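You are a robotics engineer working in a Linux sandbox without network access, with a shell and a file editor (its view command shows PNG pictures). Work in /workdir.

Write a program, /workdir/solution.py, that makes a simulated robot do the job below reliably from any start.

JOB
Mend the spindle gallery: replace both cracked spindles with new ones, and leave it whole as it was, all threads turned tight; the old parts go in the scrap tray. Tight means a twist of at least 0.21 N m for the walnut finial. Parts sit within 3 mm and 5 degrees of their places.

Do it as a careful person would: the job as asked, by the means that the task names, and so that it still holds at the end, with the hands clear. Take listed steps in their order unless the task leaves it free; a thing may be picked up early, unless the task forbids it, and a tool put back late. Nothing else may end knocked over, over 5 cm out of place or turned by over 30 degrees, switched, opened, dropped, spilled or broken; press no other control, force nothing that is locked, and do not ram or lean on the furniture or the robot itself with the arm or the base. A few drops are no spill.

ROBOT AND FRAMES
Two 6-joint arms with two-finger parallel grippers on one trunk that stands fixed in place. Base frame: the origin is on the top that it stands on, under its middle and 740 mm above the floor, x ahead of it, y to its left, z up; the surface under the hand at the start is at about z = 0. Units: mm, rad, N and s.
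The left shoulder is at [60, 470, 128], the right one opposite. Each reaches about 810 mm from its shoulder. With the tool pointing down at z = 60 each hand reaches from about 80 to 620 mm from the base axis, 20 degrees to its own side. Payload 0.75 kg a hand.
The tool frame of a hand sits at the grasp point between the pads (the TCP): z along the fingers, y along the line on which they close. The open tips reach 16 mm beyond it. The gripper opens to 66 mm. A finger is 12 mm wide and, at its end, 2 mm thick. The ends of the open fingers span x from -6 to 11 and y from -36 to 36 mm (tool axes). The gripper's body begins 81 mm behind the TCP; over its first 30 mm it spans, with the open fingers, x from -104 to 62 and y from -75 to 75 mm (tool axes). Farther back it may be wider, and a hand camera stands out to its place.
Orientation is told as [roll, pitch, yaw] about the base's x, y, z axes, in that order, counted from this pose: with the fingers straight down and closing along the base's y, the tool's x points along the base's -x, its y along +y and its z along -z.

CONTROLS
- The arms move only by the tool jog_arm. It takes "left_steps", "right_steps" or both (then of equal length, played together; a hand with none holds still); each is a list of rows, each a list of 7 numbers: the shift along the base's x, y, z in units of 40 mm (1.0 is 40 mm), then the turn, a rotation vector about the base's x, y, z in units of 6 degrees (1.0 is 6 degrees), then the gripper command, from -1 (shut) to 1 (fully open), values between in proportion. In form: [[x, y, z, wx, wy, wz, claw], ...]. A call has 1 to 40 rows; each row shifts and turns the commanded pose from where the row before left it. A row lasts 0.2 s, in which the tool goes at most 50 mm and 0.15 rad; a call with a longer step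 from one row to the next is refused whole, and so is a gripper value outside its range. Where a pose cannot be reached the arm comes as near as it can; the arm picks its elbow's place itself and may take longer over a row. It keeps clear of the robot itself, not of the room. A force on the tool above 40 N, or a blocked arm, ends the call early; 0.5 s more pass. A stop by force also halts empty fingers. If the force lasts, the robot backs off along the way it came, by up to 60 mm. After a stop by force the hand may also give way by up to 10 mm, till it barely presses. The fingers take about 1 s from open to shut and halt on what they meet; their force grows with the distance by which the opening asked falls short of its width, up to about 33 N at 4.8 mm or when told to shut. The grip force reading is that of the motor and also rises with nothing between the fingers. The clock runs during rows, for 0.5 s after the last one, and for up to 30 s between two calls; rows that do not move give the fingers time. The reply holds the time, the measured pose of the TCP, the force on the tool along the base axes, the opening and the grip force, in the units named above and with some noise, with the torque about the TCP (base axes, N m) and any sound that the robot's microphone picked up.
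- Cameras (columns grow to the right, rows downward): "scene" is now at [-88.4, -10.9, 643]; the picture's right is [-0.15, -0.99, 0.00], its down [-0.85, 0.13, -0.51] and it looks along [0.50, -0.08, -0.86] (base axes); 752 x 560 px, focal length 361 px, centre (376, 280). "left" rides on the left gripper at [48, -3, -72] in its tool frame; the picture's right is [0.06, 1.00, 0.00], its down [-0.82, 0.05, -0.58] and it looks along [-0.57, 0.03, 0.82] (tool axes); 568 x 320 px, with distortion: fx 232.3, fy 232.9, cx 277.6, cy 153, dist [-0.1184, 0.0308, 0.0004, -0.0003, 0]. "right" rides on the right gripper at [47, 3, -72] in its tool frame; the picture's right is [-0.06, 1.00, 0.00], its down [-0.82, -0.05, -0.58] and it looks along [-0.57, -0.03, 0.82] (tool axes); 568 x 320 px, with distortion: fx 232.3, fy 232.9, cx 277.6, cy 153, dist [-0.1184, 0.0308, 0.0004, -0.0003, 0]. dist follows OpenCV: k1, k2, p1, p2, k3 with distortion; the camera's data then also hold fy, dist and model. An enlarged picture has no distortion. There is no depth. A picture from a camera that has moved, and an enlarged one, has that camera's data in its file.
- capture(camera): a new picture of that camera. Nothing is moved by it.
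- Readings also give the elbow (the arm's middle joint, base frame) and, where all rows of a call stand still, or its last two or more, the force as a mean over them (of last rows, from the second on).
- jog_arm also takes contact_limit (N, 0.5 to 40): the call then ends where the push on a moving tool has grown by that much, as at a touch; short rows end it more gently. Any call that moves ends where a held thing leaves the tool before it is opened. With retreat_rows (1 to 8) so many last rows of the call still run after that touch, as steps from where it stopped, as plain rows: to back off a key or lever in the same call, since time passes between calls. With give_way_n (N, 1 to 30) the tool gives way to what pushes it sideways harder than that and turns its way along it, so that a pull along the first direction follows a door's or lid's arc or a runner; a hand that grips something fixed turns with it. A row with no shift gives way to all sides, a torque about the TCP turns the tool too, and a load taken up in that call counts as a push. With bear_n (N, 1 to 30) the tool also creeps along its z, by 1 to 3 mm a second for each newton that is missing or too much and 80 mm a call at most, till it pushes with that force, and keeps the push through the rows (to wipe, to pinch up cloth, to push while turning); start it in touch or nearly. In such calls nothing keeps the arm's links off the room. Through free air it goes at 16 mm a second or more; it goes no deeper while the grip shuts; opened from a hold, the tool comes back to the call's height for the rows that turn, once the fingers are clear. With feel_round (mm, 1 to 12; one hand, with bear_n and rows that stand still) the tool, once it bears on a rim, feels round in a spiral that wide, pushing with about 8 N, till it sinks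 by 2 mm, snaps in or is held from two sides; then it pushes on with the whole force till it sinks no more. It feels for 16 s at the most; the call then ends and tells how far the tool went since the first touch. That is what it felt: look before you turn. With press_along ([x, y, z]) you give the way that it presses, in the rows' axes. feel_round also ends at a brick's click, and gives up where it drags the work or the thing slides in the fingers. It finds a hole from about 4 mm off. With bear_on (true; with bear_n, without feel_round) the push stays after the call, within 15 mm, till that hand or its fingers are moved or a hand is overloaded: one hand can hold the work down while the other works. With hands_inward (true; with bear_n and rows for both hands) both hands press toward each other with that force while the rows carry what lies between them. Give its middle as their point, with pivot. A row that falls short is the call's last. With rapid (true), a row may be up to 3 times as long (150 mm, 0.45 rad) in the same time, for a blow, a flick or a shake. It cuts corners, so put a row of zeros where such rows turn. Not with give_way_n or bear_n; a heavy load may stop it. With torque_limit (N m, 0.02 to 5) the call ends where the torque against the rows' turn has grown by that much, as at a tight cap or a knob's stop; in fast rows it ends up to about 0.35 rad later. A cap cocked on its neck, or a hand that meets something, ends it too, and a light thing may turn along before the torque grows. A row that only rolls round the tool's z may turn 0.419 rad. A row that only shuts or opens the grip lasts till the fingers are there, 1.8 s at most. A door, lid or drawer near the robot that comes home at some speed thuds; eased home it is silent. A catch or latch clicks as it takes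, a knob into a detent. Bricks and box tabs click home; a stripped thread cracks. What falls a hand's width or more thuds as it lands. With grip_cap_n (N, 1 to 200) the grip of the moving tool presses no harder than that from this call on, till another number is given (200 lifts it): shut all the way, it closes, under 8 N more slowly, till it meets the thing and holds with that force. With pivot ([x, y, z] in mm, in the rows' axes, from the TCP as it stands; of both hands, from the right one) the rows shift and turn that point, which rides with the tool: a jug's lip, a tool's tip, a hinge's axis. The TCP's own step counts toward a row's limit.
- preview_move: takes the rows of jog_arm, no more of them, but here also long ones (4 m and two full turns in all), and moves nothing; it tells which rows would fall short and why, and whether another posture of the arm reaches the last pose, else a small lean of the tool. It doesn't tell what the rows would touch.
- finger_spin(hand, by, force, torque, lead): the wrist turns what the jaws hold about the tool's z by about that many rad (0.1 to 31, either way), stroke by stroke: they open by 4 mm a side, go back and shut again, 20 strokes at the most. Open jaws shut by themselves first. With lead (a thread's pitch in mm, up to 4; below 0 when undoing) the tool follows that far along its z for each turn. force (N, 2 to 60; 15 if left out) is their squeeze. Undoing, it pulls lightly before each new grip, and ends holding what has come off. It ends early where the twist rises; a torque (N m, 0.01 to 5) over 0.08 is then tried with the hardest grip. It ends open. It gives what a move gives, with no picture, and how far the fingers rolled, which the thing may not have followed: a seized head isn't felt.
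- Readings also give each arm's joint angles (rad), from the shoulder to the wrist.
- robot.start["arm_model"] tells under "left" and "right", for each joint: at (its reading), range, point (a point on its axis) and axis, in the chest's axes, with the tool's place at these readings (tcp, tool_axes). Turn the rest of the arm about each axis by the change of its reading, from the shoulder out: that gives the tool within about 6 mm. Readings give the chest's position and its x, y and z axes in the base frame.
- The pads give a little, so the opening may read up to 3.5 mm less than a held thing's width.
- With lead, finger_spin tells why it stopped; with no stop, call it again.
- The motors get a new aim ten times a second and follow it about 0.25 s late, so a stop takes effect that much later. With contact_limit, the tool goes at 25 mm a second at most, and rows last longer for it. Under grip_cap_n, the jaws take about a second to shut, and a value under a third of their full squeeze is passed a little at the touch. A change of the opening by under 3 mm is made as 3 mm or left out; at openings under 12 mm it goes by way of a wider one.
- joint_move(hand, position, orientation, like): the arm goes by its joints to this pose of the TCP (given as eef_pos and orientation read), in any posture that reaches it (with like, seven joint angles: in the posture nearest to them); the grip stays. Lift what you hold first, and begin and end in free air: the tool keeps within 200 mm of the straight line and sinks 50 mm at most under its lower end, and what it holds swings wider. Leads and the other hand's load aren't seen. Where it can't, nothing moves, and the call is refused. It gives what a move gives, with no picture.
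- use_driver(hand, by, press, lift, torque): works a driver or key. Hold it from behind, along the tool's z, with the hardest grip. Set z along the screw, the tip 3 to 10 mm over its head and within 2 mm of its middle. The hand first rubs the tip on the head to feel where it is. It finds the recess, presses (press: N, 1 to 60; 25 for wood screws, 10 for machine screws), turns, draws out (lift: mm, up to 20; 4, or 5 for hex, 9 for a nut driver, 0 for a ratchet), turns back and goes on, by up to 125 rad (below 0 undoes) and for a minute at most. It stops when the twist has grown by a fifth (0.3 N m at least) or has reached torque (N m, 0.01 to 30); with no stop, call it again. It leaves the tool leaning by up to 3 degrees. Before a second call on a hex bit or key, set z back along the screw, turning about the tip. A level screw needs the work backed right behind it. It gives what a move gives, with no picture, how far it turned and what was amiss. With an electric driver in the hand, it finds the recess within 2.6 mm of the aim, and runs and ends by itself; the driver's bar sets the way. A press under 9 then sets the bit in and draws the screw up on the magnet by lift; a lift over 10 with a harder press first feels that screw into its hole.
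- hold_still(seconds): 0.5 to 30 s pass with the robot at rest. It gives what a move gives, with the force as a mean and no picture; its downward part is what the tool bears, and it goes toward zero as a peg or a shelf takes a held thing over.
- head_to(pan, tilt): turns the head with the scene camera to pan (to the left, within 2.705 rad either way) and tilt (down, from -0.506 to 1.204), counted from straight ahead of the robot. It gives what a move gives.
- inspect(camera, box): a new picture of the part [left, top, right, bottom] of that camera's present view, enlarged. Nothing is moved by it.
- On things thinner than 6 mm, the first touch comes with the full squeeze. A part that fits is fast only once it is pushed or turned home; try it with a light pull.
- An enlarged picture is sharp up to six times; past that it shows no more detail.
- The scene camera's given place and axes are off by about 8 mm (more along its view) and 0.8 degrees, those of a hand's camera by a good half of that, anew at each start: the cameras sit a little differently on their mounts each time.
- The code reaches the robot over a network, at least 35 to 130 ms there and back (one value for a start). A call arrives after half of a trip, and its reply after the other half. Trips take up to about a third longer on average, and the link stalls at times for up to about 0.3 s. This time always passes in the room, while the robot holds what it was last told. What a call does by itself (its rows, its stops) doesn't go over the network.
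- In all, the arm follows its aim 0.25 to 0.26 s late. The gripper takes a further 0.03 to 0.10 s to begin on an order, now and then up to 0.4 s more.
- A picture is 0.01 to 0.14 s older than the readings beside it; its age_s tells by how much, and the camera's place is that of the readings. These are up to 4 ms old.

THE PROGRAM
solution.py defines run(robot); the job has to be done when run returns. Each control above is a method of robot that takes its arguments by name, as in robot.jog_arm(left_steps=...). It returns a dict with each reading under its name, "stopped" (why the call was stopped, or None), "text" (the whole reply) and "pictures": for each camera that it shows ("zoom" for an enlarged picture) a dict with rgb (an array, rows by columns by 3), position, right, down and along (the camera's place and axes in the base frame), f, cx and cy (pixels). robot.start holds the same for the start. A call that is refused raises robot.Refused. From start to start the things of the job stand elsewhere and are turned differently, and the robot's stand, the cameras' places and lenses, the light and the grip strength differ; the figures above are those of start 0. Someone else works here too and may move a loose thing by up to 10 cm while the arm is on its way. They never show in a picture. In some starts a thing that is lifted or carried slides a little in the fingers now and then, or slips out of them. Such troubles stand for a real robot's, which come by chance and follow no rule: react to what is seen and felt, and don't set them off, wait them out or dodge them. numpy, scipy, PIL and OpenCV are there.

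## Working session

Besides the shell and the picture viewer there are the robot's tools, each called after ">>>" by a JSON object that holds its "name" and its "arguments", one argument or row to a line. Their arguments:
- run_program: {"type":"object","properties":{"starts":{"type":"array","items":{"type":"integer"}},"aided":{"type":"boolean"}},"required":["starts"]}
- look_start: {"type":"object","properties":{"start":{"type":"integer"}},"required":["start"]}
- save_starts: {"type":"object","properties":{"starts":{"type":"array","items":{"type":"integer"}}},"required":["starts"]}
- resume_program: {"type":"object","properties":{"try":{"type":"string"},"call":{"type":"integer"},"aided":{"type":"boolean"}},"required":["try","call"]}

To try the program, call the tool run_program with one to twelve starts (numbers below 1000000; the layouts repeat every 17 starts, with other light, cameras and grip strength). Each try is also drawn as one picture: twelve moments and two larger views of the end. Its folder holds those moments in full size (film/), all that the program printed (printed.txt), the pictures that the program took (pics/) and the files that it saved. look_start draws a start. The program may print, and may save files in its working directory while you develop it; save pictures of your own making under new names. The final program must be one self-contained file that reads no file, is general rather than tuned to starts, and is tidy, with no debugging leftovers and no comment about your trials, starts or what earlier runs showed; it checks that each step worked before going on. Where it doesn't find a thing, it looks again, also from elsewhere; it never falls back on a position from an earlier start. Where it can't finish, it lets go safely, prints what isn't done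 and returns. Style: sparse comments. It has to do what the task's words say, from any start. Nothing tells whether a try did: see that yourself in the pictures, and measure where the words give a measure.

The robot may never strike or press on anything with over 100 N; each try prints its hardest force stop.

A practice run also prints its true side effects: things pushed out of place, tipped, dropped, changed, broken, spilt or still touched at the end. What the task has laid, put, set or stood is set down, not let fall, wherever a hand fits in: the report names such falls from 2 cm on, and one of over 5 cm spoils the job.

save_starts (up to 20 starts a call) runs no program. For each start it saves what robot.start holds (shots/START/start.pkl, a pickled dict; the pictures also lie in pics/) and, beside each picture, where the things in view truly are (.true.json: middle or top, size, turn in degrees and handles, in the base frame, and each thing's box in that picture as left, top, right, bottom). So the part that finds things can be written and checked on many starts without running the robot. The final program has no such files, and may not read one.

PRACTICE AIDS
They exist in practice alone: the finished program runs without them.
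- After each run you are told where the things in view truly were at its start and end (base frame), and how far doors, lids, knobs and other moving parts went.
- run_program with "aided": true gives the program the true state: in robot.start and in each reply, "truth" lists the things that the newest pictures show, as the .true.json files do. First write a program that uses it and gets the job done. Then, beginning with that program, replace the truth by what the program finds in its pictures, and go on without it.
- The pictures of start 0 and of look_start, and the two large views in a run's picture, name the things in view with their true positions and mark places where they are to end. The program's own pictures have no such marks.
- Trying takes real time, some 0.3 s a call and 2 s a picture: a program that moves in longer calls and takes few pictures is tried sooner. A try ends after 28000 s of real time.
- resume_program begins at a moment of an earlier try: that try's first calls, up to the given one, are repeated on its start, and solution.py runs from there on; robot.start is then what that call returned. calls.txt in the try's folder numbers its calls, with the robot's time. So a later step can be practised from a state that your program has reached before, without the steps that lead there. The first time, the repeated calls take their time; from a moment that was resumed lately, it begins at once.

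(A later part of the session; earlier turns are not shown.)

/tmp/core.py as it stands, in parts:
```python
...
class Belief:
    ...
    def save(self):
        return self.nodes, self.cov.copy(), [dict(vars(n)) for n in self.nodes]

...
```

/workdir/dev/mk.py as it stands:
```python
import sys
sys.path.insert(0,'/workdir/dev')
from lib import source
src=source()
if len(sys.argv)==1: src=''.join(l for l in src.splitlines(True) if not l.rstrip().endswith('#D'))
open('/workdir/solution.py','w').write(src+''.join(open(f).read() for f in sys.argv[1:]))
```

View /tmp/a.png

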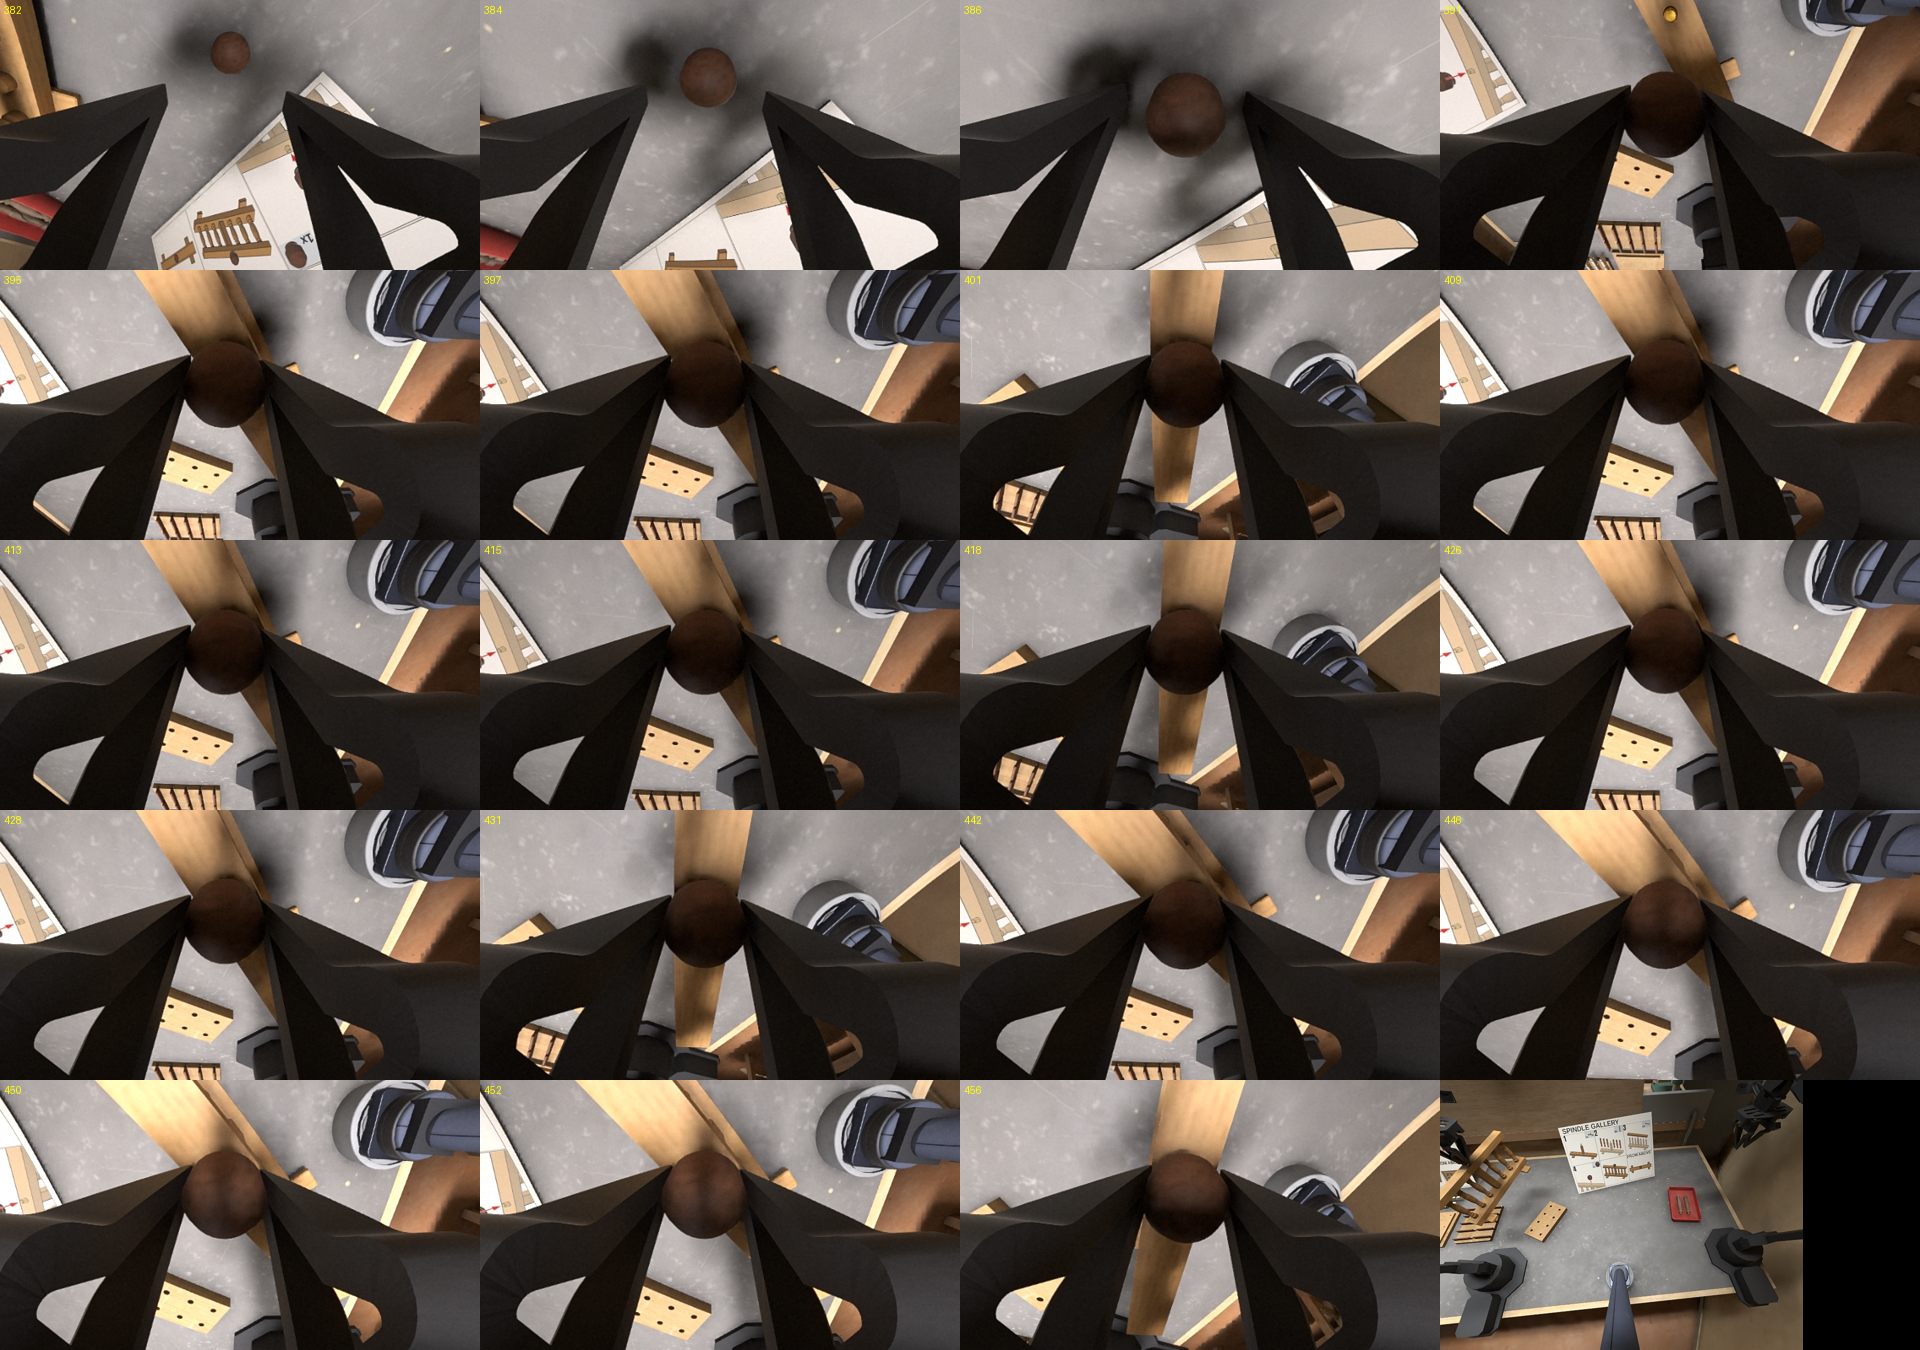

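```bash
cd /workdir && python3 dev/mk.py dev/hooks.py dev/all.py && cat dev/hooks.py dev/all.py dev/mkres.sh; grep -h "   lower finial" runs/07[02]_start*/printed.txt runs/07[02]_start*/log.txt 2>/dev/null | head -60
```

```text
# ---- development hooks
import pickle, time
np.set_printoptions(precision=2, suppress=True, linewidth=220)
import builtins, os, traceback
QUIET=[os.getcwd().find('/workdir/dev')<0]
def say(*a): builtins.print(*a); print(*a) if QUIET[0] else None
def print(*a):
    if QUIET[0]:
        with open('log.txt','a') as f: builtins.print(*a,file=f)
    else: builtins.print(*a)
_N=[0]; _T0=time.process_time()
def _draw(view,things,blockers):
    im=view.rgb.copy(); im[view.blind]=im[view.blind]*0.7+np.array([0,0,60]); sc=1.5 if im.shape[1]<700 else 1.14
    im=cv2.resize(im,None,fx=sc,fy=sc,interpolation=cv2.INTER_CUBIC)
    o=Outline(view,things,blockers,5); uv=view.project(o.placed(o.P)); r,c=o.search(uv,1.0)
    for p,a,b in zip(uv,r,c):
        cv2.circle(im,tuple((((p+.5)*sc-.5)*16).round().astype(int)),12,(0,255,0) if abs(a)<1.2 and b>.25 else (255,0,255),-1,cv2.LINE_AA,4)
    return im
_init=Fit.__init__
def _fit(self,belief,views,things,blockers=()):
    _init(self,belief,views,things,blockers); _N[0]+=1
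    names=sorted({t.name for t in things})
    print('  fit',_N[0],[v.camera.name[:5]+'z'*bool(not v.dist.any() and abs(v.c[0]-375.5)>.01) for v in views],' '.join('%s %d/%.2f'%(n[:7],*self.support(*[t for t in things if t.name==n])) for n in names),'z %.1f'%self.surprise)
    for k,v in enumerate(views):
        im=_draw(v,things,blockers); cv2.putText(im,'%d'%_N[0],(5,22),0,.8,(255,255,0),2); cv2.imwrite('fit%03d_%d.jpg'%(_N[0],k),im[...,::-1])
Fit.__init__=_fit
def _short(r,side):
    return '%s F%s M%s w%.1f g%.0f t%.0f'%(np.array(r[side+'_eef_pos']),np.array(r[side+'_force']),np.array(r[side+'_torque']),r[side+'_width'],r[side+'_finger_force'],r['t'])
class Spy:
    def __init__(self,robot): self._r=robot; self.start=robot.start; self.Refused=robot.Refused; self.n=0; self.truth=robot.start.get('truth')
    def __getattr__(self,name):
        f=getattr(self._r,name)
        def g(**k):
            r=f(**k); self.n+=1
            if r.get('truth'): self.truth=r['truth']
            opts={a:b for a,b in k.items() if not a.endswith('steps')}
            if name not in('capture','inspect') and ((opts and name!='joint_move') or r['stopped'] or 'out of reach' in r['text'] or 'sound' in r['text'] or 'heard' in r['text']):
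                side=k.get('hand') or ('left' if 'left_steps' in k else 'right')
                print(' #%d'%self.n,name,opts,_short(r,side),'|',r['stopped'],'|',[l for l in r['text'].split('\n') if not l.startswith(('stop','left_','right_','t:','chest','head pan','left joints','right joints'))])
            return r
        return g
def truth(robot,*names):
    for t in robot.truth or []:
        if 'centre' in t and any(n in t['name'] for n in names): print('    TRUE',t['name'],t['centre'],t['yaw'],t['tilt'])
def show(n):
    T=n.world; print('    est ',n.name,T[:3,3],'yaw %.1f tilt %.1f'%(yaw_of(T)/DEG,tilt_of(T)/DEG))
import io
class _P(pickle.Pickler):
    def persistent_id(self,o):
        if isinstance(o,Spy): return ('robot',)
        if isinstance(o,type) and globals().get(o.__name__) is o and o.__module__==Spy.__module__: return ('class',o.__name__)
def _vget(v): return dict(pic=dict(rgb=cv2.imencode('.jpg',v.rgb,[cv2.IMWRITE_JPEG_QUALITY,97,cv2.IMWRITE_JPEG_SAMPLING_FACTOR,cv2.IMWRITE_JPEG_SAMPLING_FACTOR_444])[1],f=v.f[0],fy=v.f[1],cx=v.c[0]+.5,cy=v.c[1]+.5,dist=v.dist),camera=v.camera,blind=np.packbits(v.blind))
def _vset(v,d):
    if 'pic' not in d: return vars(v).update(d)
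    v.__init__(dict(d['pic'],rgb=cv2.imdecode(d['pic']['rgb'],1)),d['camera']); v.blind=np.unpackbits(d['blind'])[:v.blind.size].reshape(v.blind.shape)>0
View.__getstate__=_vget; View.__setstate__=_vset
def checkpoint(b,name):
    with open('ck_%s.pkl'%name,'wb') as f: _P(f).dump((b,b.robot.n,_N[0]))
    import resource; print('CHECKPOINT',name,'call',b.robot.n,'rss',resource.getrusage(0).ru_maxrss//1024,'cpu %.0f'%time.process_time())
def resume(robot,path):
    class U(pickle.Unpickler):
        def persistent_load(self,p): return robot if p[0]=='robot' else globals()[p[1]]
    b,robot.n,_N[0]=U(open('/workdir/runs/'+path,'rb')).load(); return b
VERBOSE=[False]
_play=Arm.play
def play(self,path,*a,**k):
    r=_play(self,path,*a,**k)
    if VERBOSE[0]:
        print('      play n%d dq'%len(path),((self.q-path[-1])*1e3).round(1),'dx',(self.forward(self.q)[:3,3]-self.forward(path[-1])[:3,3]).round(1),'bias',(self.bias*1e3).round(1),'fr',self.friction.round(2))
    return r
Arm.play=play
def staged(b,*stages):
    try:
        for s in stages: s(b)
    except Exception as e:
        checkpoint(b,'crash'); print(traceback.format_exc()); say('FAILED',b.robot.n,repr(e),[l.split()[-1] for l in traceback.format_exc().split('\n') if ', in ' in l][1:])

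Hole.facing=1
_resume=resume
def resume(robot,path):
    b=_resume(robot,path)
    if not hasattr(b,'strays'):
        b.strays=[]; b.cracked=getattr(b,"cracked",0) or []; b.home=shifted(b.base.T,-getattr(b,'carried',0)); b.in_doubt=b.done=False; b.tight=getattr(b,'tight',False)
        b.rail.shapes=list(RAIL); b.stud_arm=max(b.arms,key=lambda a:b.upright_reach(a,b.base.at))
        for x,s in list(b.spindles.items()):
            if s in b.spares: b.spindles[x]=b.cracked[[k for k in b.spindles if b.spindles[k] in b.spares+b.cracked].index(x)]
    return b
_resume2=resume
def resume(robot,path):
    b=_resume2(robot,path); b.stand.shapes=list(STAND)
    if not hasattr(b,'first'): b.first=b.plain; b.news=None
    return b
Node.colour='oak'
_resume3=resume
def resume(robot,path):
    b=_resume3(robot,path); b.finial.colour,b.tray.colour,b.leaflet.colour='walnut','red','pale'
    for s in b.cracked: s.colour='weathered'
    return b
_resume4=resume
def resume(robot,path):
    b=_resume4(robot,path)
    if not hasattr(b,'chosen'): b.chosen,b.shunned=[],[]
    return b
Bench.badly_held=None
_measure=Finder.measure
def measure(self,arm,thing,views):
    if QUIET[0]:
        keep={k:getattr(self,k) for k in('first','plain','news','bare','whole')}; wh=[a.whole for a in self.arms]
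        for k in keep: setattr(self,k,None)
        for a in self.arms: a.whole=None
        with open('look_%03d.pkl'%(_N[0]+1),'wb') as f: _P(f).dump((self,arm,thing,views))
        vars(self).update(keep)
        for a,w in zip(self.arms,wh): a.whole=w
    return _measure(self,arm,thing,views)
Finder.measure=measure
Bench.misfit=None
Repair.calibrated=True
Bench.misfits=0

_say=say
def say(*a):
    if a[0] in('TROUBLE','GIVING UP','FAILED','LOST'): builtins.print(' '.join(str(x) for x in a)[:110])
    print(*a)
def run(robot):
    robot=Spy(robot); b=Repair(robot)
    staged(b,Repair.work)
#!/bin/bash
sed "s#@@#$1#" /workdir/dev/res.py > /tmp/res.py && cd /workdir && python3 dev/mk.py dev/hooks.py /tmp/res.py
   lower finial 10.0 0 [-0.17 -0.11 12.44] [-0.08  0.67  6.67] tilt 0.6
   lower finial 10.0 0 [-0.17 -0.11 12.44] [-1.27  1.19  5.41] tilt 2.0
   lower finial 10.0 0 [ 0.37 -0.25 13.88] [ 0.55 -1.48  9.04] tilt 0.1
   lower finial 10.0 0 [ 0.37 -0.25 13.88] [-1.05 -1.69  9.1 ] tilt 1.6
   lower finial 10.0 1 [-0.02  1.36 12.64] [-0.3   1.47  6.54] tilt 0.6
   lower finial 10.0 1 [-0.02  1.36 12.64] [-1.2   1.36  6.08] tilt 3.5
   lower finial 10.0 0 [ 0.13 -0.15 11.98] [ 0.39 -1.16  8.99] tilt 0.3
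   lower finial 10.0 0 [ 0.13 -0.15 11.98] [ 0.37 -0.83  5.45] tilt 0.6
   lower finial 10.0 0 [-0.11 -0.42 12.52] [-0.51 -0.66  6.95] tilt 0.8
   lower finial 10.0 0 [-0.11 -0.42 12.52] [ 0.17 -1.76  5.35] tilt 1.9
   lower finial 10.0 0 [ 0.61  0.33 12.4 ] [-0.15  0.32  7.21] tilt 0.4
   lower finial 10.0 0 [ 0.61  0.33 12.4 ] [-0.78  0.08  5.62] tilt 1.7
   lower finial 10.0 0 [-0.05  0.2  11.14] [-0.18  0.04  6.62] tilt 0.4
   lower finial 10.0 0 [-0.05  0.2  11.14] [-0.73  0.44  5.14] tilt 1.3
   lower finial 10.0 0 [-0.57 -0.03 11.74] [-0.44 -0.49  6.73] tilt 0.4
   lower finial 10.0 0 [-0.57 -0.03 11.74] [ 0.15 -1.24  5.42] tilt 1.2
   lower finial 10.0 0 [-0.36  0.14 12.66] [-0.    0.09  6.93] tilt 0.4
   lower finial 10.0 0 [-0.36  0.14 12.66] [ 0.57 -1.51  5.78] tilt 3.9
   lower finial 10.0 0 [-0.35 -0.1  13.28] [0.03 0.38 6.57] tilt 0.3
   lower finial 10.0 0 [-0.35 -0.1  13.28] [ 0.   -1.04  5.4 ] tilt 1.7
   lower finial 10.0 0 [ 0.25  0.4  12.16] [ 0.92 -0.48  8.98] tilt 0.3
   lower finial 10.0 0 [ 0.25  0.4  12.16] [-0.54  0.27  5.9 ] tilt 0.8
   lower finial 10.0 0 [-0.33  0.   13.29] [-0.07 -1.14  8.98] tilt 0.3
   lower finial 10.0 0 [-0.33  0.   13.29] [-0.46 -0.45  6.52] tilt 1.0
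   lower finial 10.0 0 [ 0.1  -0.27 13.01] [-0.21  0.56  6.49] tilt 0.3
   lower finial 10.0 0 [ 0.1  -0.27 13.01] [-1.26  0.2   5.39] tilt 1.1
   lower finial 10.0 0 [-0.63 -0.42 13.05] [-0.3   1.3   9.31] tilt 0.1
   lower finial 10.0 0 [-0.63 -0.42 13.05] [-1.15  2.2   5.15] tilt 0.7
   lower finial 10.0 0 [ 0.21  0.1  13.  ] [-0.14 -0.67  9.04] tilt 0.2
   lower finial 10.0 0 [ 0.21  0.1  13.  ] [0.69 0.28 8.88] tilt 0.5
   lower finial 10.0 1 [ 0.9  -0.23 12.29] [ 0.82 -0.16  9.09] tilt 0.0
   lower finial 10.0 1 [ 0.9  -0.23 12.29] [-1.45  1.28  5.23] tilt 1.6
   lower finial 10.0 0 [-0.22 -0.34 12.69] [-0.05 -0.35  6.88] tilt 0.3
   lower finial 10.0 0 [-0.22 -0.34 12.69] [ 0.58 -1.9   4.72] tilt 1.6
   lower finial 10.0 0 [ 0.3   0.29 11.84] [0.84 0.64 9.6 ] tilt 0.3
   lower finial 10.0 0 [ 0.3   0.29 11.84] [ 2.26 -1.67  9.55] tilt 1.9
   lower finial 10.0 1 [-0.3  -0.1  13.19] [-0.15 -0.32  6.83] tilt 0.2
   lower finial 10.0 1 [-0.3  -0.1  13.19] [-1.08 -5.01  1.76] tilt 3.5
   lower finial 10.0 0 [-0.05  0.3  11.52] [0.03 0.37 7.12] tilt 0.3
   lower finial 10.0 0 [-0.05  0.3  11.52] [-0.24  1.35  4.88] tilt 0.2
   lower finial 10.0 0 [-0.04 -0.37 12.51] [ 0.04 -0.31  8.33] tilt 0.2
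   lower finial 10.0 0 [-0.04 -0.37 12.51] [-1.17  0.65  4.67] tilt 1.5
   lower finial 10.0 0 [ 0.05  0.02 13.21] [-0.5  -1.04  8.99] tilt 0.1
   lower finial 10.0 0 [ 0.05  0.02 13.21] [-0.53  0.35  8.04] tilt 1.4
   lower finial 10.0 0 [-0.22  0.11 12.01] [-0.07 -0.17  6.86] tilt 0.3
   lower finial 10.0 0 [-0.22  0.11 12.01] [-0.99  0.09  5.52] tilt 1.3
   lower finial 10.0 0 [-0.29 -0.08 11.93] [-0.15 -0.66  6.81] tilt 0.6
   lower finial 10.0 0 [-0.29 -0.08 11.93] [ 0.22 -1.37  5.21] tilt 1.4
```

>>> {"name": "run_program", "arguments": {
  "starts": [6015,6010,6011,6016]
}}

```text
start 6015: the program ran to its end; ended at 981 s after 462 calls; force stops 0; side effects: none; picture: runs/075_start6015/film.png
truly, at the start (base frame, mm): oak rail base middle [185.0, 26.0, 77.0], turned -61.0 degrees; oak spindle middle [124.0, 136.0, 78.0], turned -61.0 degrees; oak spindle middle [229.0, 367.0, 70.0], turned -119.0 degrees; oak spindle middle [165.0, 63.0, 78.0], turned -61.0 degrees; oak spindle middle [205.0, 324.0, 70.0], turned -119.0 degrees; oak spindle middle [226.0, -47.0, 78.0], turned -61.0 degrees; oak spindle middle [247.0, -84.0, 78.0], turned -61.0 degrees; oak handrail middle [185.0, 26.0, 135.0], turned -61.0 degrees; walnut finial middle [185.0, 26.0, 161.0], turned -61.0 degrees; cracked spindle middle [144.0, 100.0, 78.0], turned -61.0 degrees; cracked spindle middle [206.0, -10.0, 78.0], turned -61.0 degrees; scrap tray top [303.0, -334.0, 4.0], turned -98.0 degrees; spindle holder middle [277.0, 312.0, 11.0], turned -119.0 degrees; leaflet middle [560.0, -12.0, 133.0], turned -79.0 degrees; scrap tray middle [303.0, -334.0, 15.0], turned -98.0 degrees
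truly, at the end (base frame, mm): oak rail base middle [182.0, 39.0, 77.0], turned -63.0 degrees; oak spindle middle [124.0, 151.0, 78.0], turned -63.0 degrees; oak spindle middle [143.0, 114.0, 78.0], turned 73.0 degrees; oak spindle middle [162.0, 76.0, 78.0], turned -63.0 degrees; oak spindle middle [201.0, 1.0, 78.0], turned 170.0 degrees; oak spindle middle [220.0, -36.0, 78.0], turned -63.0 degrees; oak spindle middle [239.0, -73.0, 78.0], turned -63.0 degrees; oak handrail middle [182.0, 39.0, 135.0], turned -63.0 degrees; walnut finial middle [182.0, 39.0, 161.0], turned 16.0 degrees; cracked spindle middle [303.0, -322.0, 13.0], turned -98.0 degrees; cracked spindle middle [298.0, -361.0, 13.0], turned -98.0 degrees; scrap tray top [303.0, -334.0, 4.0], turned -98.0 degrees; scrap tray middle [303.0, -334.0, 15.0], turned -98.0 degrees; walnut brace middle [333.0, 575.0, 18.0], turned -90.0 degrees; walnut brace middle [295.0, 575.0, 18.0], turned -90.0 degrees; spindle holder middle [277.0, 312.0, 11.0], turned -119.0 degrees

start 6010: the program ran to its end; ended at 1024 s after 504 calls; force stops 0; side effects: none; picture: runs/075_start6010/film.png
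truly, at the start (base frame, mm): oak rail base middle [322.0, -38.0, 77.0], turned -50.0 degrees; oak spindle middle [241.0, 59.0, 78.0], turned -50.0 degrees; oak spindle middle [242.0, 259.0, 70.0], turned -107.0 degrees; oak spindle middle [295.0, -5.0, 78.0], turned -50.0 degrees; oak spindle middle [227.0, 212.0, 70.0], turned -107.0 degrees; oak spindle middle [376.0, -102.0, 78.0], turned -50.0 degrees; oak spindle middle [402.0, -135.0, 78.0], turned -50.0 degrees; oak handrail middle [322.0, -38.0, 135.0], turned -50.0 degrees; walnut finial middle [322.0, -38.0, 161.0], turned -50.0 degrees; cracked spindle middle [268.0, 27.0, 78.0], turned -50.0 degrees; cracked spindle middle [349.0, -70.0, 78.0], turned -50.0 degrees; scrap tray top [218.0, -316.0, 4.0], turned -123.0 degrees; spindle holder middle [300.0, 215.0, 11.0], turned -107.0 degrees; scrap tray middle [218.0, -316.0, 15.0], turned -123.0 degrees; leaflet middle [612.0, -28.0, 133.0], turned -95.0 degrees
truly, at the end (base frame, mm): oak rail base middle [299.0, -61.0, 77.0], turned -47.0 degrees; oak spindle middle [213.0, 31.0, 78.0], turned -47.0 degrees; oak spindle middle [328.0, -91.0, 78.0], turned -89.0 degrees; oak spindle middle [271.0, -30.0, 78.0], turned -47.0 degrees; oak spindle middle [242.0, 0.0, 78.0], turned -111.0 degrees; oak spindle middle [357.0, -122.0, 78.0], turned -47.0 degrees; oak spindle middle [386.0, -152.0, 78.0], turned -47.0 degrees; oak handrail middle [299.0, -61.0, 135.0], turned -47.0 degrees; walnut finial middle [299.0, -61.0, 161.0], turned 108.0 degrees; cracked spindle middle [234.0, -292.0, 13.0], turned -122.0 degrees; cracked spindle middle [212.0, -326.0, 13.0], turned 57.0 degrees; scrap tray top [218.0, -316.0, 4.0], turned -123.0 degrees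; walnut brace middle [333.0, 475.0, 18.0], turned -90.0 degrees; walnut brace middle [295.0, 475.0, 18.0], turned -90.0 degrees; walnut brace middle [371.0, 475.0, 18.0], turned -90.0 degrees; walnut brace middle [257.0, 475.0, 18.0], turned -90.0 degrees

start 6011: the program ran to its end; ended at 1068 s after 513 calls; force stops 0; side effects: none; picture: runs/075_start6011/film.png
truly, at the start (base frame, mm): oak rail base middle [278.0, -22.0, 77.0], turned -111.0 degrees; oak spindle middle [322.0, 96.0, 78.0], turned -111.0 degrees; oak spindle middle [130.0, 240.0, 70.0], turned -76.0 degrees; oak spindle middle [293.0, 18.0, 78.0], turned -111.0 degrees; oak spindle middle [142.0, 191.0, 70.0], turned -76.0 degrees; oak spindle middle [249.0, -100.0, 78.0], turned -111.0 degrees; oak spindle middle [234.0, -140.0, 78.0], turned -111.0 degrees; oak handrail middle [278.0, -22.0, 135.0], turned -111.0 degrees; walnut finial middle [278.0, -22.0, 161.0], turned -111.0 degrees; cracked spindle middle [308.0, 57.0, 78.0], turned -111.0 degrees; cracked spindle middle [264.0, -61.0, 78.0], turned -111.0 degrees; scrap tray top [194.0, -283.0, 4.0], turned -106.0 degrees; leaflet middle [502.0, 106.0, 133.0], turned -93.0 degrees; scrap tray middle [194.0, -283.0, 15.0], turned -106.0 degrees; spindle holder middle [203.0, 233.0, 11.0], turned -76.0 degrees
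truly, at the end (base frame, mm): oak rail base middle [284.0, -40.0, 77.0], turned -110.0 degrees; oak spindle middle [328.0, 78.0, 78.0], turned -111.0 degrees; oak spindle middle [313.0, 39.0, 78.0], turned -82.0 degrees; oak spindle middle [299.0, 0.0, 78.0], turned -110.0 degrees; oak spindle middle [269.0, -79.0, 78.0], turned -90.0 degrees; oak spindle middle [255.0, -118.0, 78.0], turned -110.0 degrees; oak spindle middle [240.0, -158.0, 78.0], turned -110.0 degrees; oak handrail middle [284.0, -40.0, 135.0], turned -111.0 degrees; walnut finial middle [284.0, -40.0, 161.0], turned 128.0 degrees; cracked spindle middle [189.0, -303.0, 13.0], turned 74.0 degrees; cracked spindle middle [197.0, -270.0, 13.0], turned -105.0 degrees; scrap tray top [194.0, -283.0, 4.0], turned -106.0 degrees; walnut brace middle [295.0, 575.0, 18.0], turned -90.0 degrees; walnut brace middle [333.0, 575.0, 18.0], turned -90.0 degrees; walnut brace middle [257.0, 575.0, 18.0], turned -90.0 degrees; walnut brace middle [371.0, 575.0, 18.0], turned -90.0 degrees

start 6016: the program ran to its end; ended at 1121 s after 546 calls; force stops 0; side effects: none; picture: runs/075_start6016/film.png
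truly, at the start (base frame, mm): oak rail base middle [418.0, 9.0, 77.0], turned -71.0 degrees; oak spindle middle [377.0, 128.0, 78.0], turned -71.0 degrees; oak spindle middle [186.0, 267.0, 70.0], turned -62.0 degrees; oak spindle middle [404.0, 49.0, 78.0], turned -71.0 degrees; oak spindle middle [209.0, 222.0, 70.0], turned -62.0 degrees; oak spindle middle [445.0, -70.0, 78.0], turned -71.0 degrees; oak spindle middle [459.0, -110.0, 78.0], turned -71.0 degrees; oak handrail middle [418.0, 9.0, 135.0], turned -71.0 degrees; walnut finial middle [418.0, 9.0, 161.0], turned -71.0 degrees; cracked spindle middle [391.0, 89.0, 78.0], turned -71.0 degrees; cracked spindle middle [431.0, -30.0, 78.0], turned -71.0 degrees; scrap tray top [348.0, -312.0, 4.0], turned -76.0 degrees; spindle holder middle [259.0, 276.0, 11.0], turned -62.0 degrees; scrap tray middle [348.0, -312.0, 15.0], turned -76.0 degrees; leaflet middle [632.0, 58.0, 133.0], turned -89.0 degrees
truly, at the end (base frame, mm): oak rail base middle [405.0, 17.0, 77.0], turned -72.0 degrees; oak spindle middle [366.0, 136.0, 78.0], turned -72.0 degrees; oak spindle middle [418.0, -23.0, 78.0], turned -68.0 degrees; oak spindle middle [392.0, 57.0, 78.0], turned -72.0 degrees; oak spindle middle [380.0, 96.0, 78.0], turned -66.0 degrees; oak spindle middle [431.0, -63.0, 78.0], turned -72.0 degrees; oak spindle middle [444.0, -103.0, 78.0], turned -72.0 degrees; oak handrail middle [405.0, 17.0, 135.0], turned -72.0 degrees; walnut finial middle [405.0, 17.0, 161.0], turned -132.0 degrees; cracked spindle middle [342.0, -294.0, 13.0], turned 104.0 degrees; cracked spindle middle [355.0, -334.0, 13.0], turned 104.0 degrees; scrap tray top [348.0, -312.0, 4.0], turned -76.0 degrees; scrap tray middle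 [348.0, -312.0, 15.0], turned -76.0 degrees; walnut brace middle [333.0, 575.0, 18.0], turned -90.0 degrees; walnut brace middle [295.0, 575.0, 18.0], turned -90.0 degrees; walnut brace middle [371.0, 575.0, 18.0], turned -90.0 degrees
```

```bash
cd /workdir/runs && for d in 074_start6011 074_start6012 074_start6016 074_start6010; do echo $d; ls $d/pics | grep png | sed 's/.png//; s/_left/L/; s/_right/R/; s/_zoom/z/; s/_scene/SCENE/' | tr '\n' ' '; echo; done; grep -h "located" 075_*/log.txt
```

```text
074_start6011
000L 000R 000SCENE 007SCENE 008z 009z 014L 020R 025R 027R 030R 032R 043R 052R 061R 076R 087R 099R 107R 118R 128R 137R 139R 143R 154R 159R 161R 163R 168R 181R 183z 186L 189L 191L 198L 206L 212z 213L 217R 219R 221R 228R 230R 236R 241L 243L 246L 248L 252z 253L 258R 260R 262R 269R 271R 276R 281L 283L 285L 288L 295z 296L 298z 299L 300z 305z 306L 307z 314z 315L 316z 320z 321L 322z 324z 325L 326z 329z 330L 331z 337L 340L 342L 346z 347L 349z 350L 351z 360z 361L 362z 364z 365L 366z 369z 370L 371z 379R 381R 383R 387R 395z 396R 399z 400R 405z 406R 408z 409R 412z 413R 419R 421R 424R 434R 440R 443R 446R 450R 464R 472R 479R 490R 493R 500R 502R 510R 515SCENE 518R 520R 522R 526R 528R 537R 559z 
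074_start6012
000L 000R 000SCENE 007SCENE 008z 009z 014L 020R 024R 026R 029R 031R 043R 050R 061R 071R 082R 093R 101R 111R 117R 119R 124R 137R 141R 144R 146R 152R 165R 169z 172L 175L 178L 183L 188z 189L 192R 194R 196R 205R 209R 214R 219L 221L 223L 234z 235L 238R 240R 242R 250R 253R 259R 264L 266L 268L 277z 278L 280z 281L 282z 291z 292L 293z 300z 301L 302z 304z 305L 306z 309z 310L 311z 318L 320L 322L 330z 331L 333z 334L 335z 341z 342L 343z 345z 346L 347z 350z 351L 352z 360R 362R 364R 370R 378z 379R 386z 387R 389z 390R 398z 399R 401z 402R 405z 406R 413R 415R 420SCENE 421z 424z 425z 428R 430R 432R 435R 441R 449R 456R 463R 465R 469R 473R 483R 491R 498R 503R 510R 519R 523R 530R 541R 548R 562z 
074_start6016
000L 000R 000SCENE 007SCENE 008z 009z 014R 019L 023L 025L 028L 031L 046L 051L 053L 056L 058L 075L 080L 089L 098L 101L 109L 117L 126L 134L 140L 151L 156L 167L 169L 174L 187L 192L 194L 196L 202L 214L 218z 221L 223L 225L 234z 235L 239R 241R 243R 249R 254R 259R 265L 267L 269L 273z 274L 278R 280R 282R 288R 291R 296R 300L 302L 304L 314z 315L 317z 318L 319z 322z 323L 324z 327z 328L 329z 332z 333L 334z 340L 342L 344L 352z 353L 355z 356L 357z 365z 366L 367z 370z 371L 372z 375z 376L 377z 384L 386L 388L 394L 402z 403L 411z 412L 418z 419L 421z 422L 428z 429L 431z 432L 435z 436L 443L 445L 447L 455L 460L 462L 465L 469L 480L 483L 490L 492L 500L 509L 518L 524SCENE 527L 529L 531L 533L 535L 539L 546L 557L 579L 581L 584L 592L 594z 
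074_start6010
000L 000R 000SCENE 007SCENE 008z 009z 013L 019R 022R 025R 027R 031R 040R 049R 065R 078R 088R 100R 103R 115R 126R 136R 139R 143R 156R 160R 163R 166R 170R 176R 189R 191z 195L 197L 199L 205L 209z 210L 214R 216R 218R 226R 228R 233R 240L 242L 244L 247L 252z 253L 256R 258R 260R 267R 269R 275R 280L 282L 284L 291z 292L 294z 295L 296z 302z 303L 304z 306z 307L 308z 312z 313L 314z 320L 322L 324L 330z 331L 333z 334L 335z 343z 344L 345z 351z 352L 353z 355z 356L 357z 365z 366L 367z 374z 375L 376z 384z 385L 386z 388z 389L 390z 393z 394L 395z 397z 398L 399z 408z 409L 410z 416z 417L 418z 425z 426L 427z 429z 430L 431z 440z 441L 442z 449z 450L 451z 453z 454L 455z 463z 464L 465z 473z 474L 475z 482z 483L 484z 486z 487L 488z 493z 494L 495z 497z 498L 499z 502z 503L 504z 513R 515R 517R 529R 536z 537R 544z 545R 553z 554R 556z 557R 560z 561R 563z 564R 567z 568R 574R 577R 579R 587R 595R 602R 610R 612R 615R 619R 622R 629R 641R 648R 655R 667R 674R 681R 685R 692R 699R 724z 
```

```bash
cd /workdir/runs && cat > /workdir/dev/sheet.py <<'EOF'
import sys,glob
from PIL import Image, ImageDraw
d=sys.argv[1]; names=sys.argv[2:]
cols=4; w,h=480,270
W=Image.new('RGB',(cols*w,((len(names)+cols-1)//cols)*h))
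for i,n in enumerate(names):
    f=sorted(glob.glob('/workdir/runs/%s/pics/%03d_*.png'%(d,int(n))))[-1]
    im=Image.open(f).convert('RGB'); im.thumbnail((w,h))
    ImageDraw.Draw(im).text((4,4),n,fill=(255,255,0))
    W.paste(im,((i%cols)*w,(i//cols)*h))
W.save('/tmp/a.png')
EOF
python3 /workdir/dev/sheet.py 074_start6011 434 440 443 446 450 464 472 479 490 493 500 502 510 515 518 537; cp /tmp/a.png /tmp/b.png; python3 /workdir/dev/sheet.py 074_start6016 455 460 462 465 469 480 483 490 492 500 509 518 524 527 539 594
```

```text
(no output)
```

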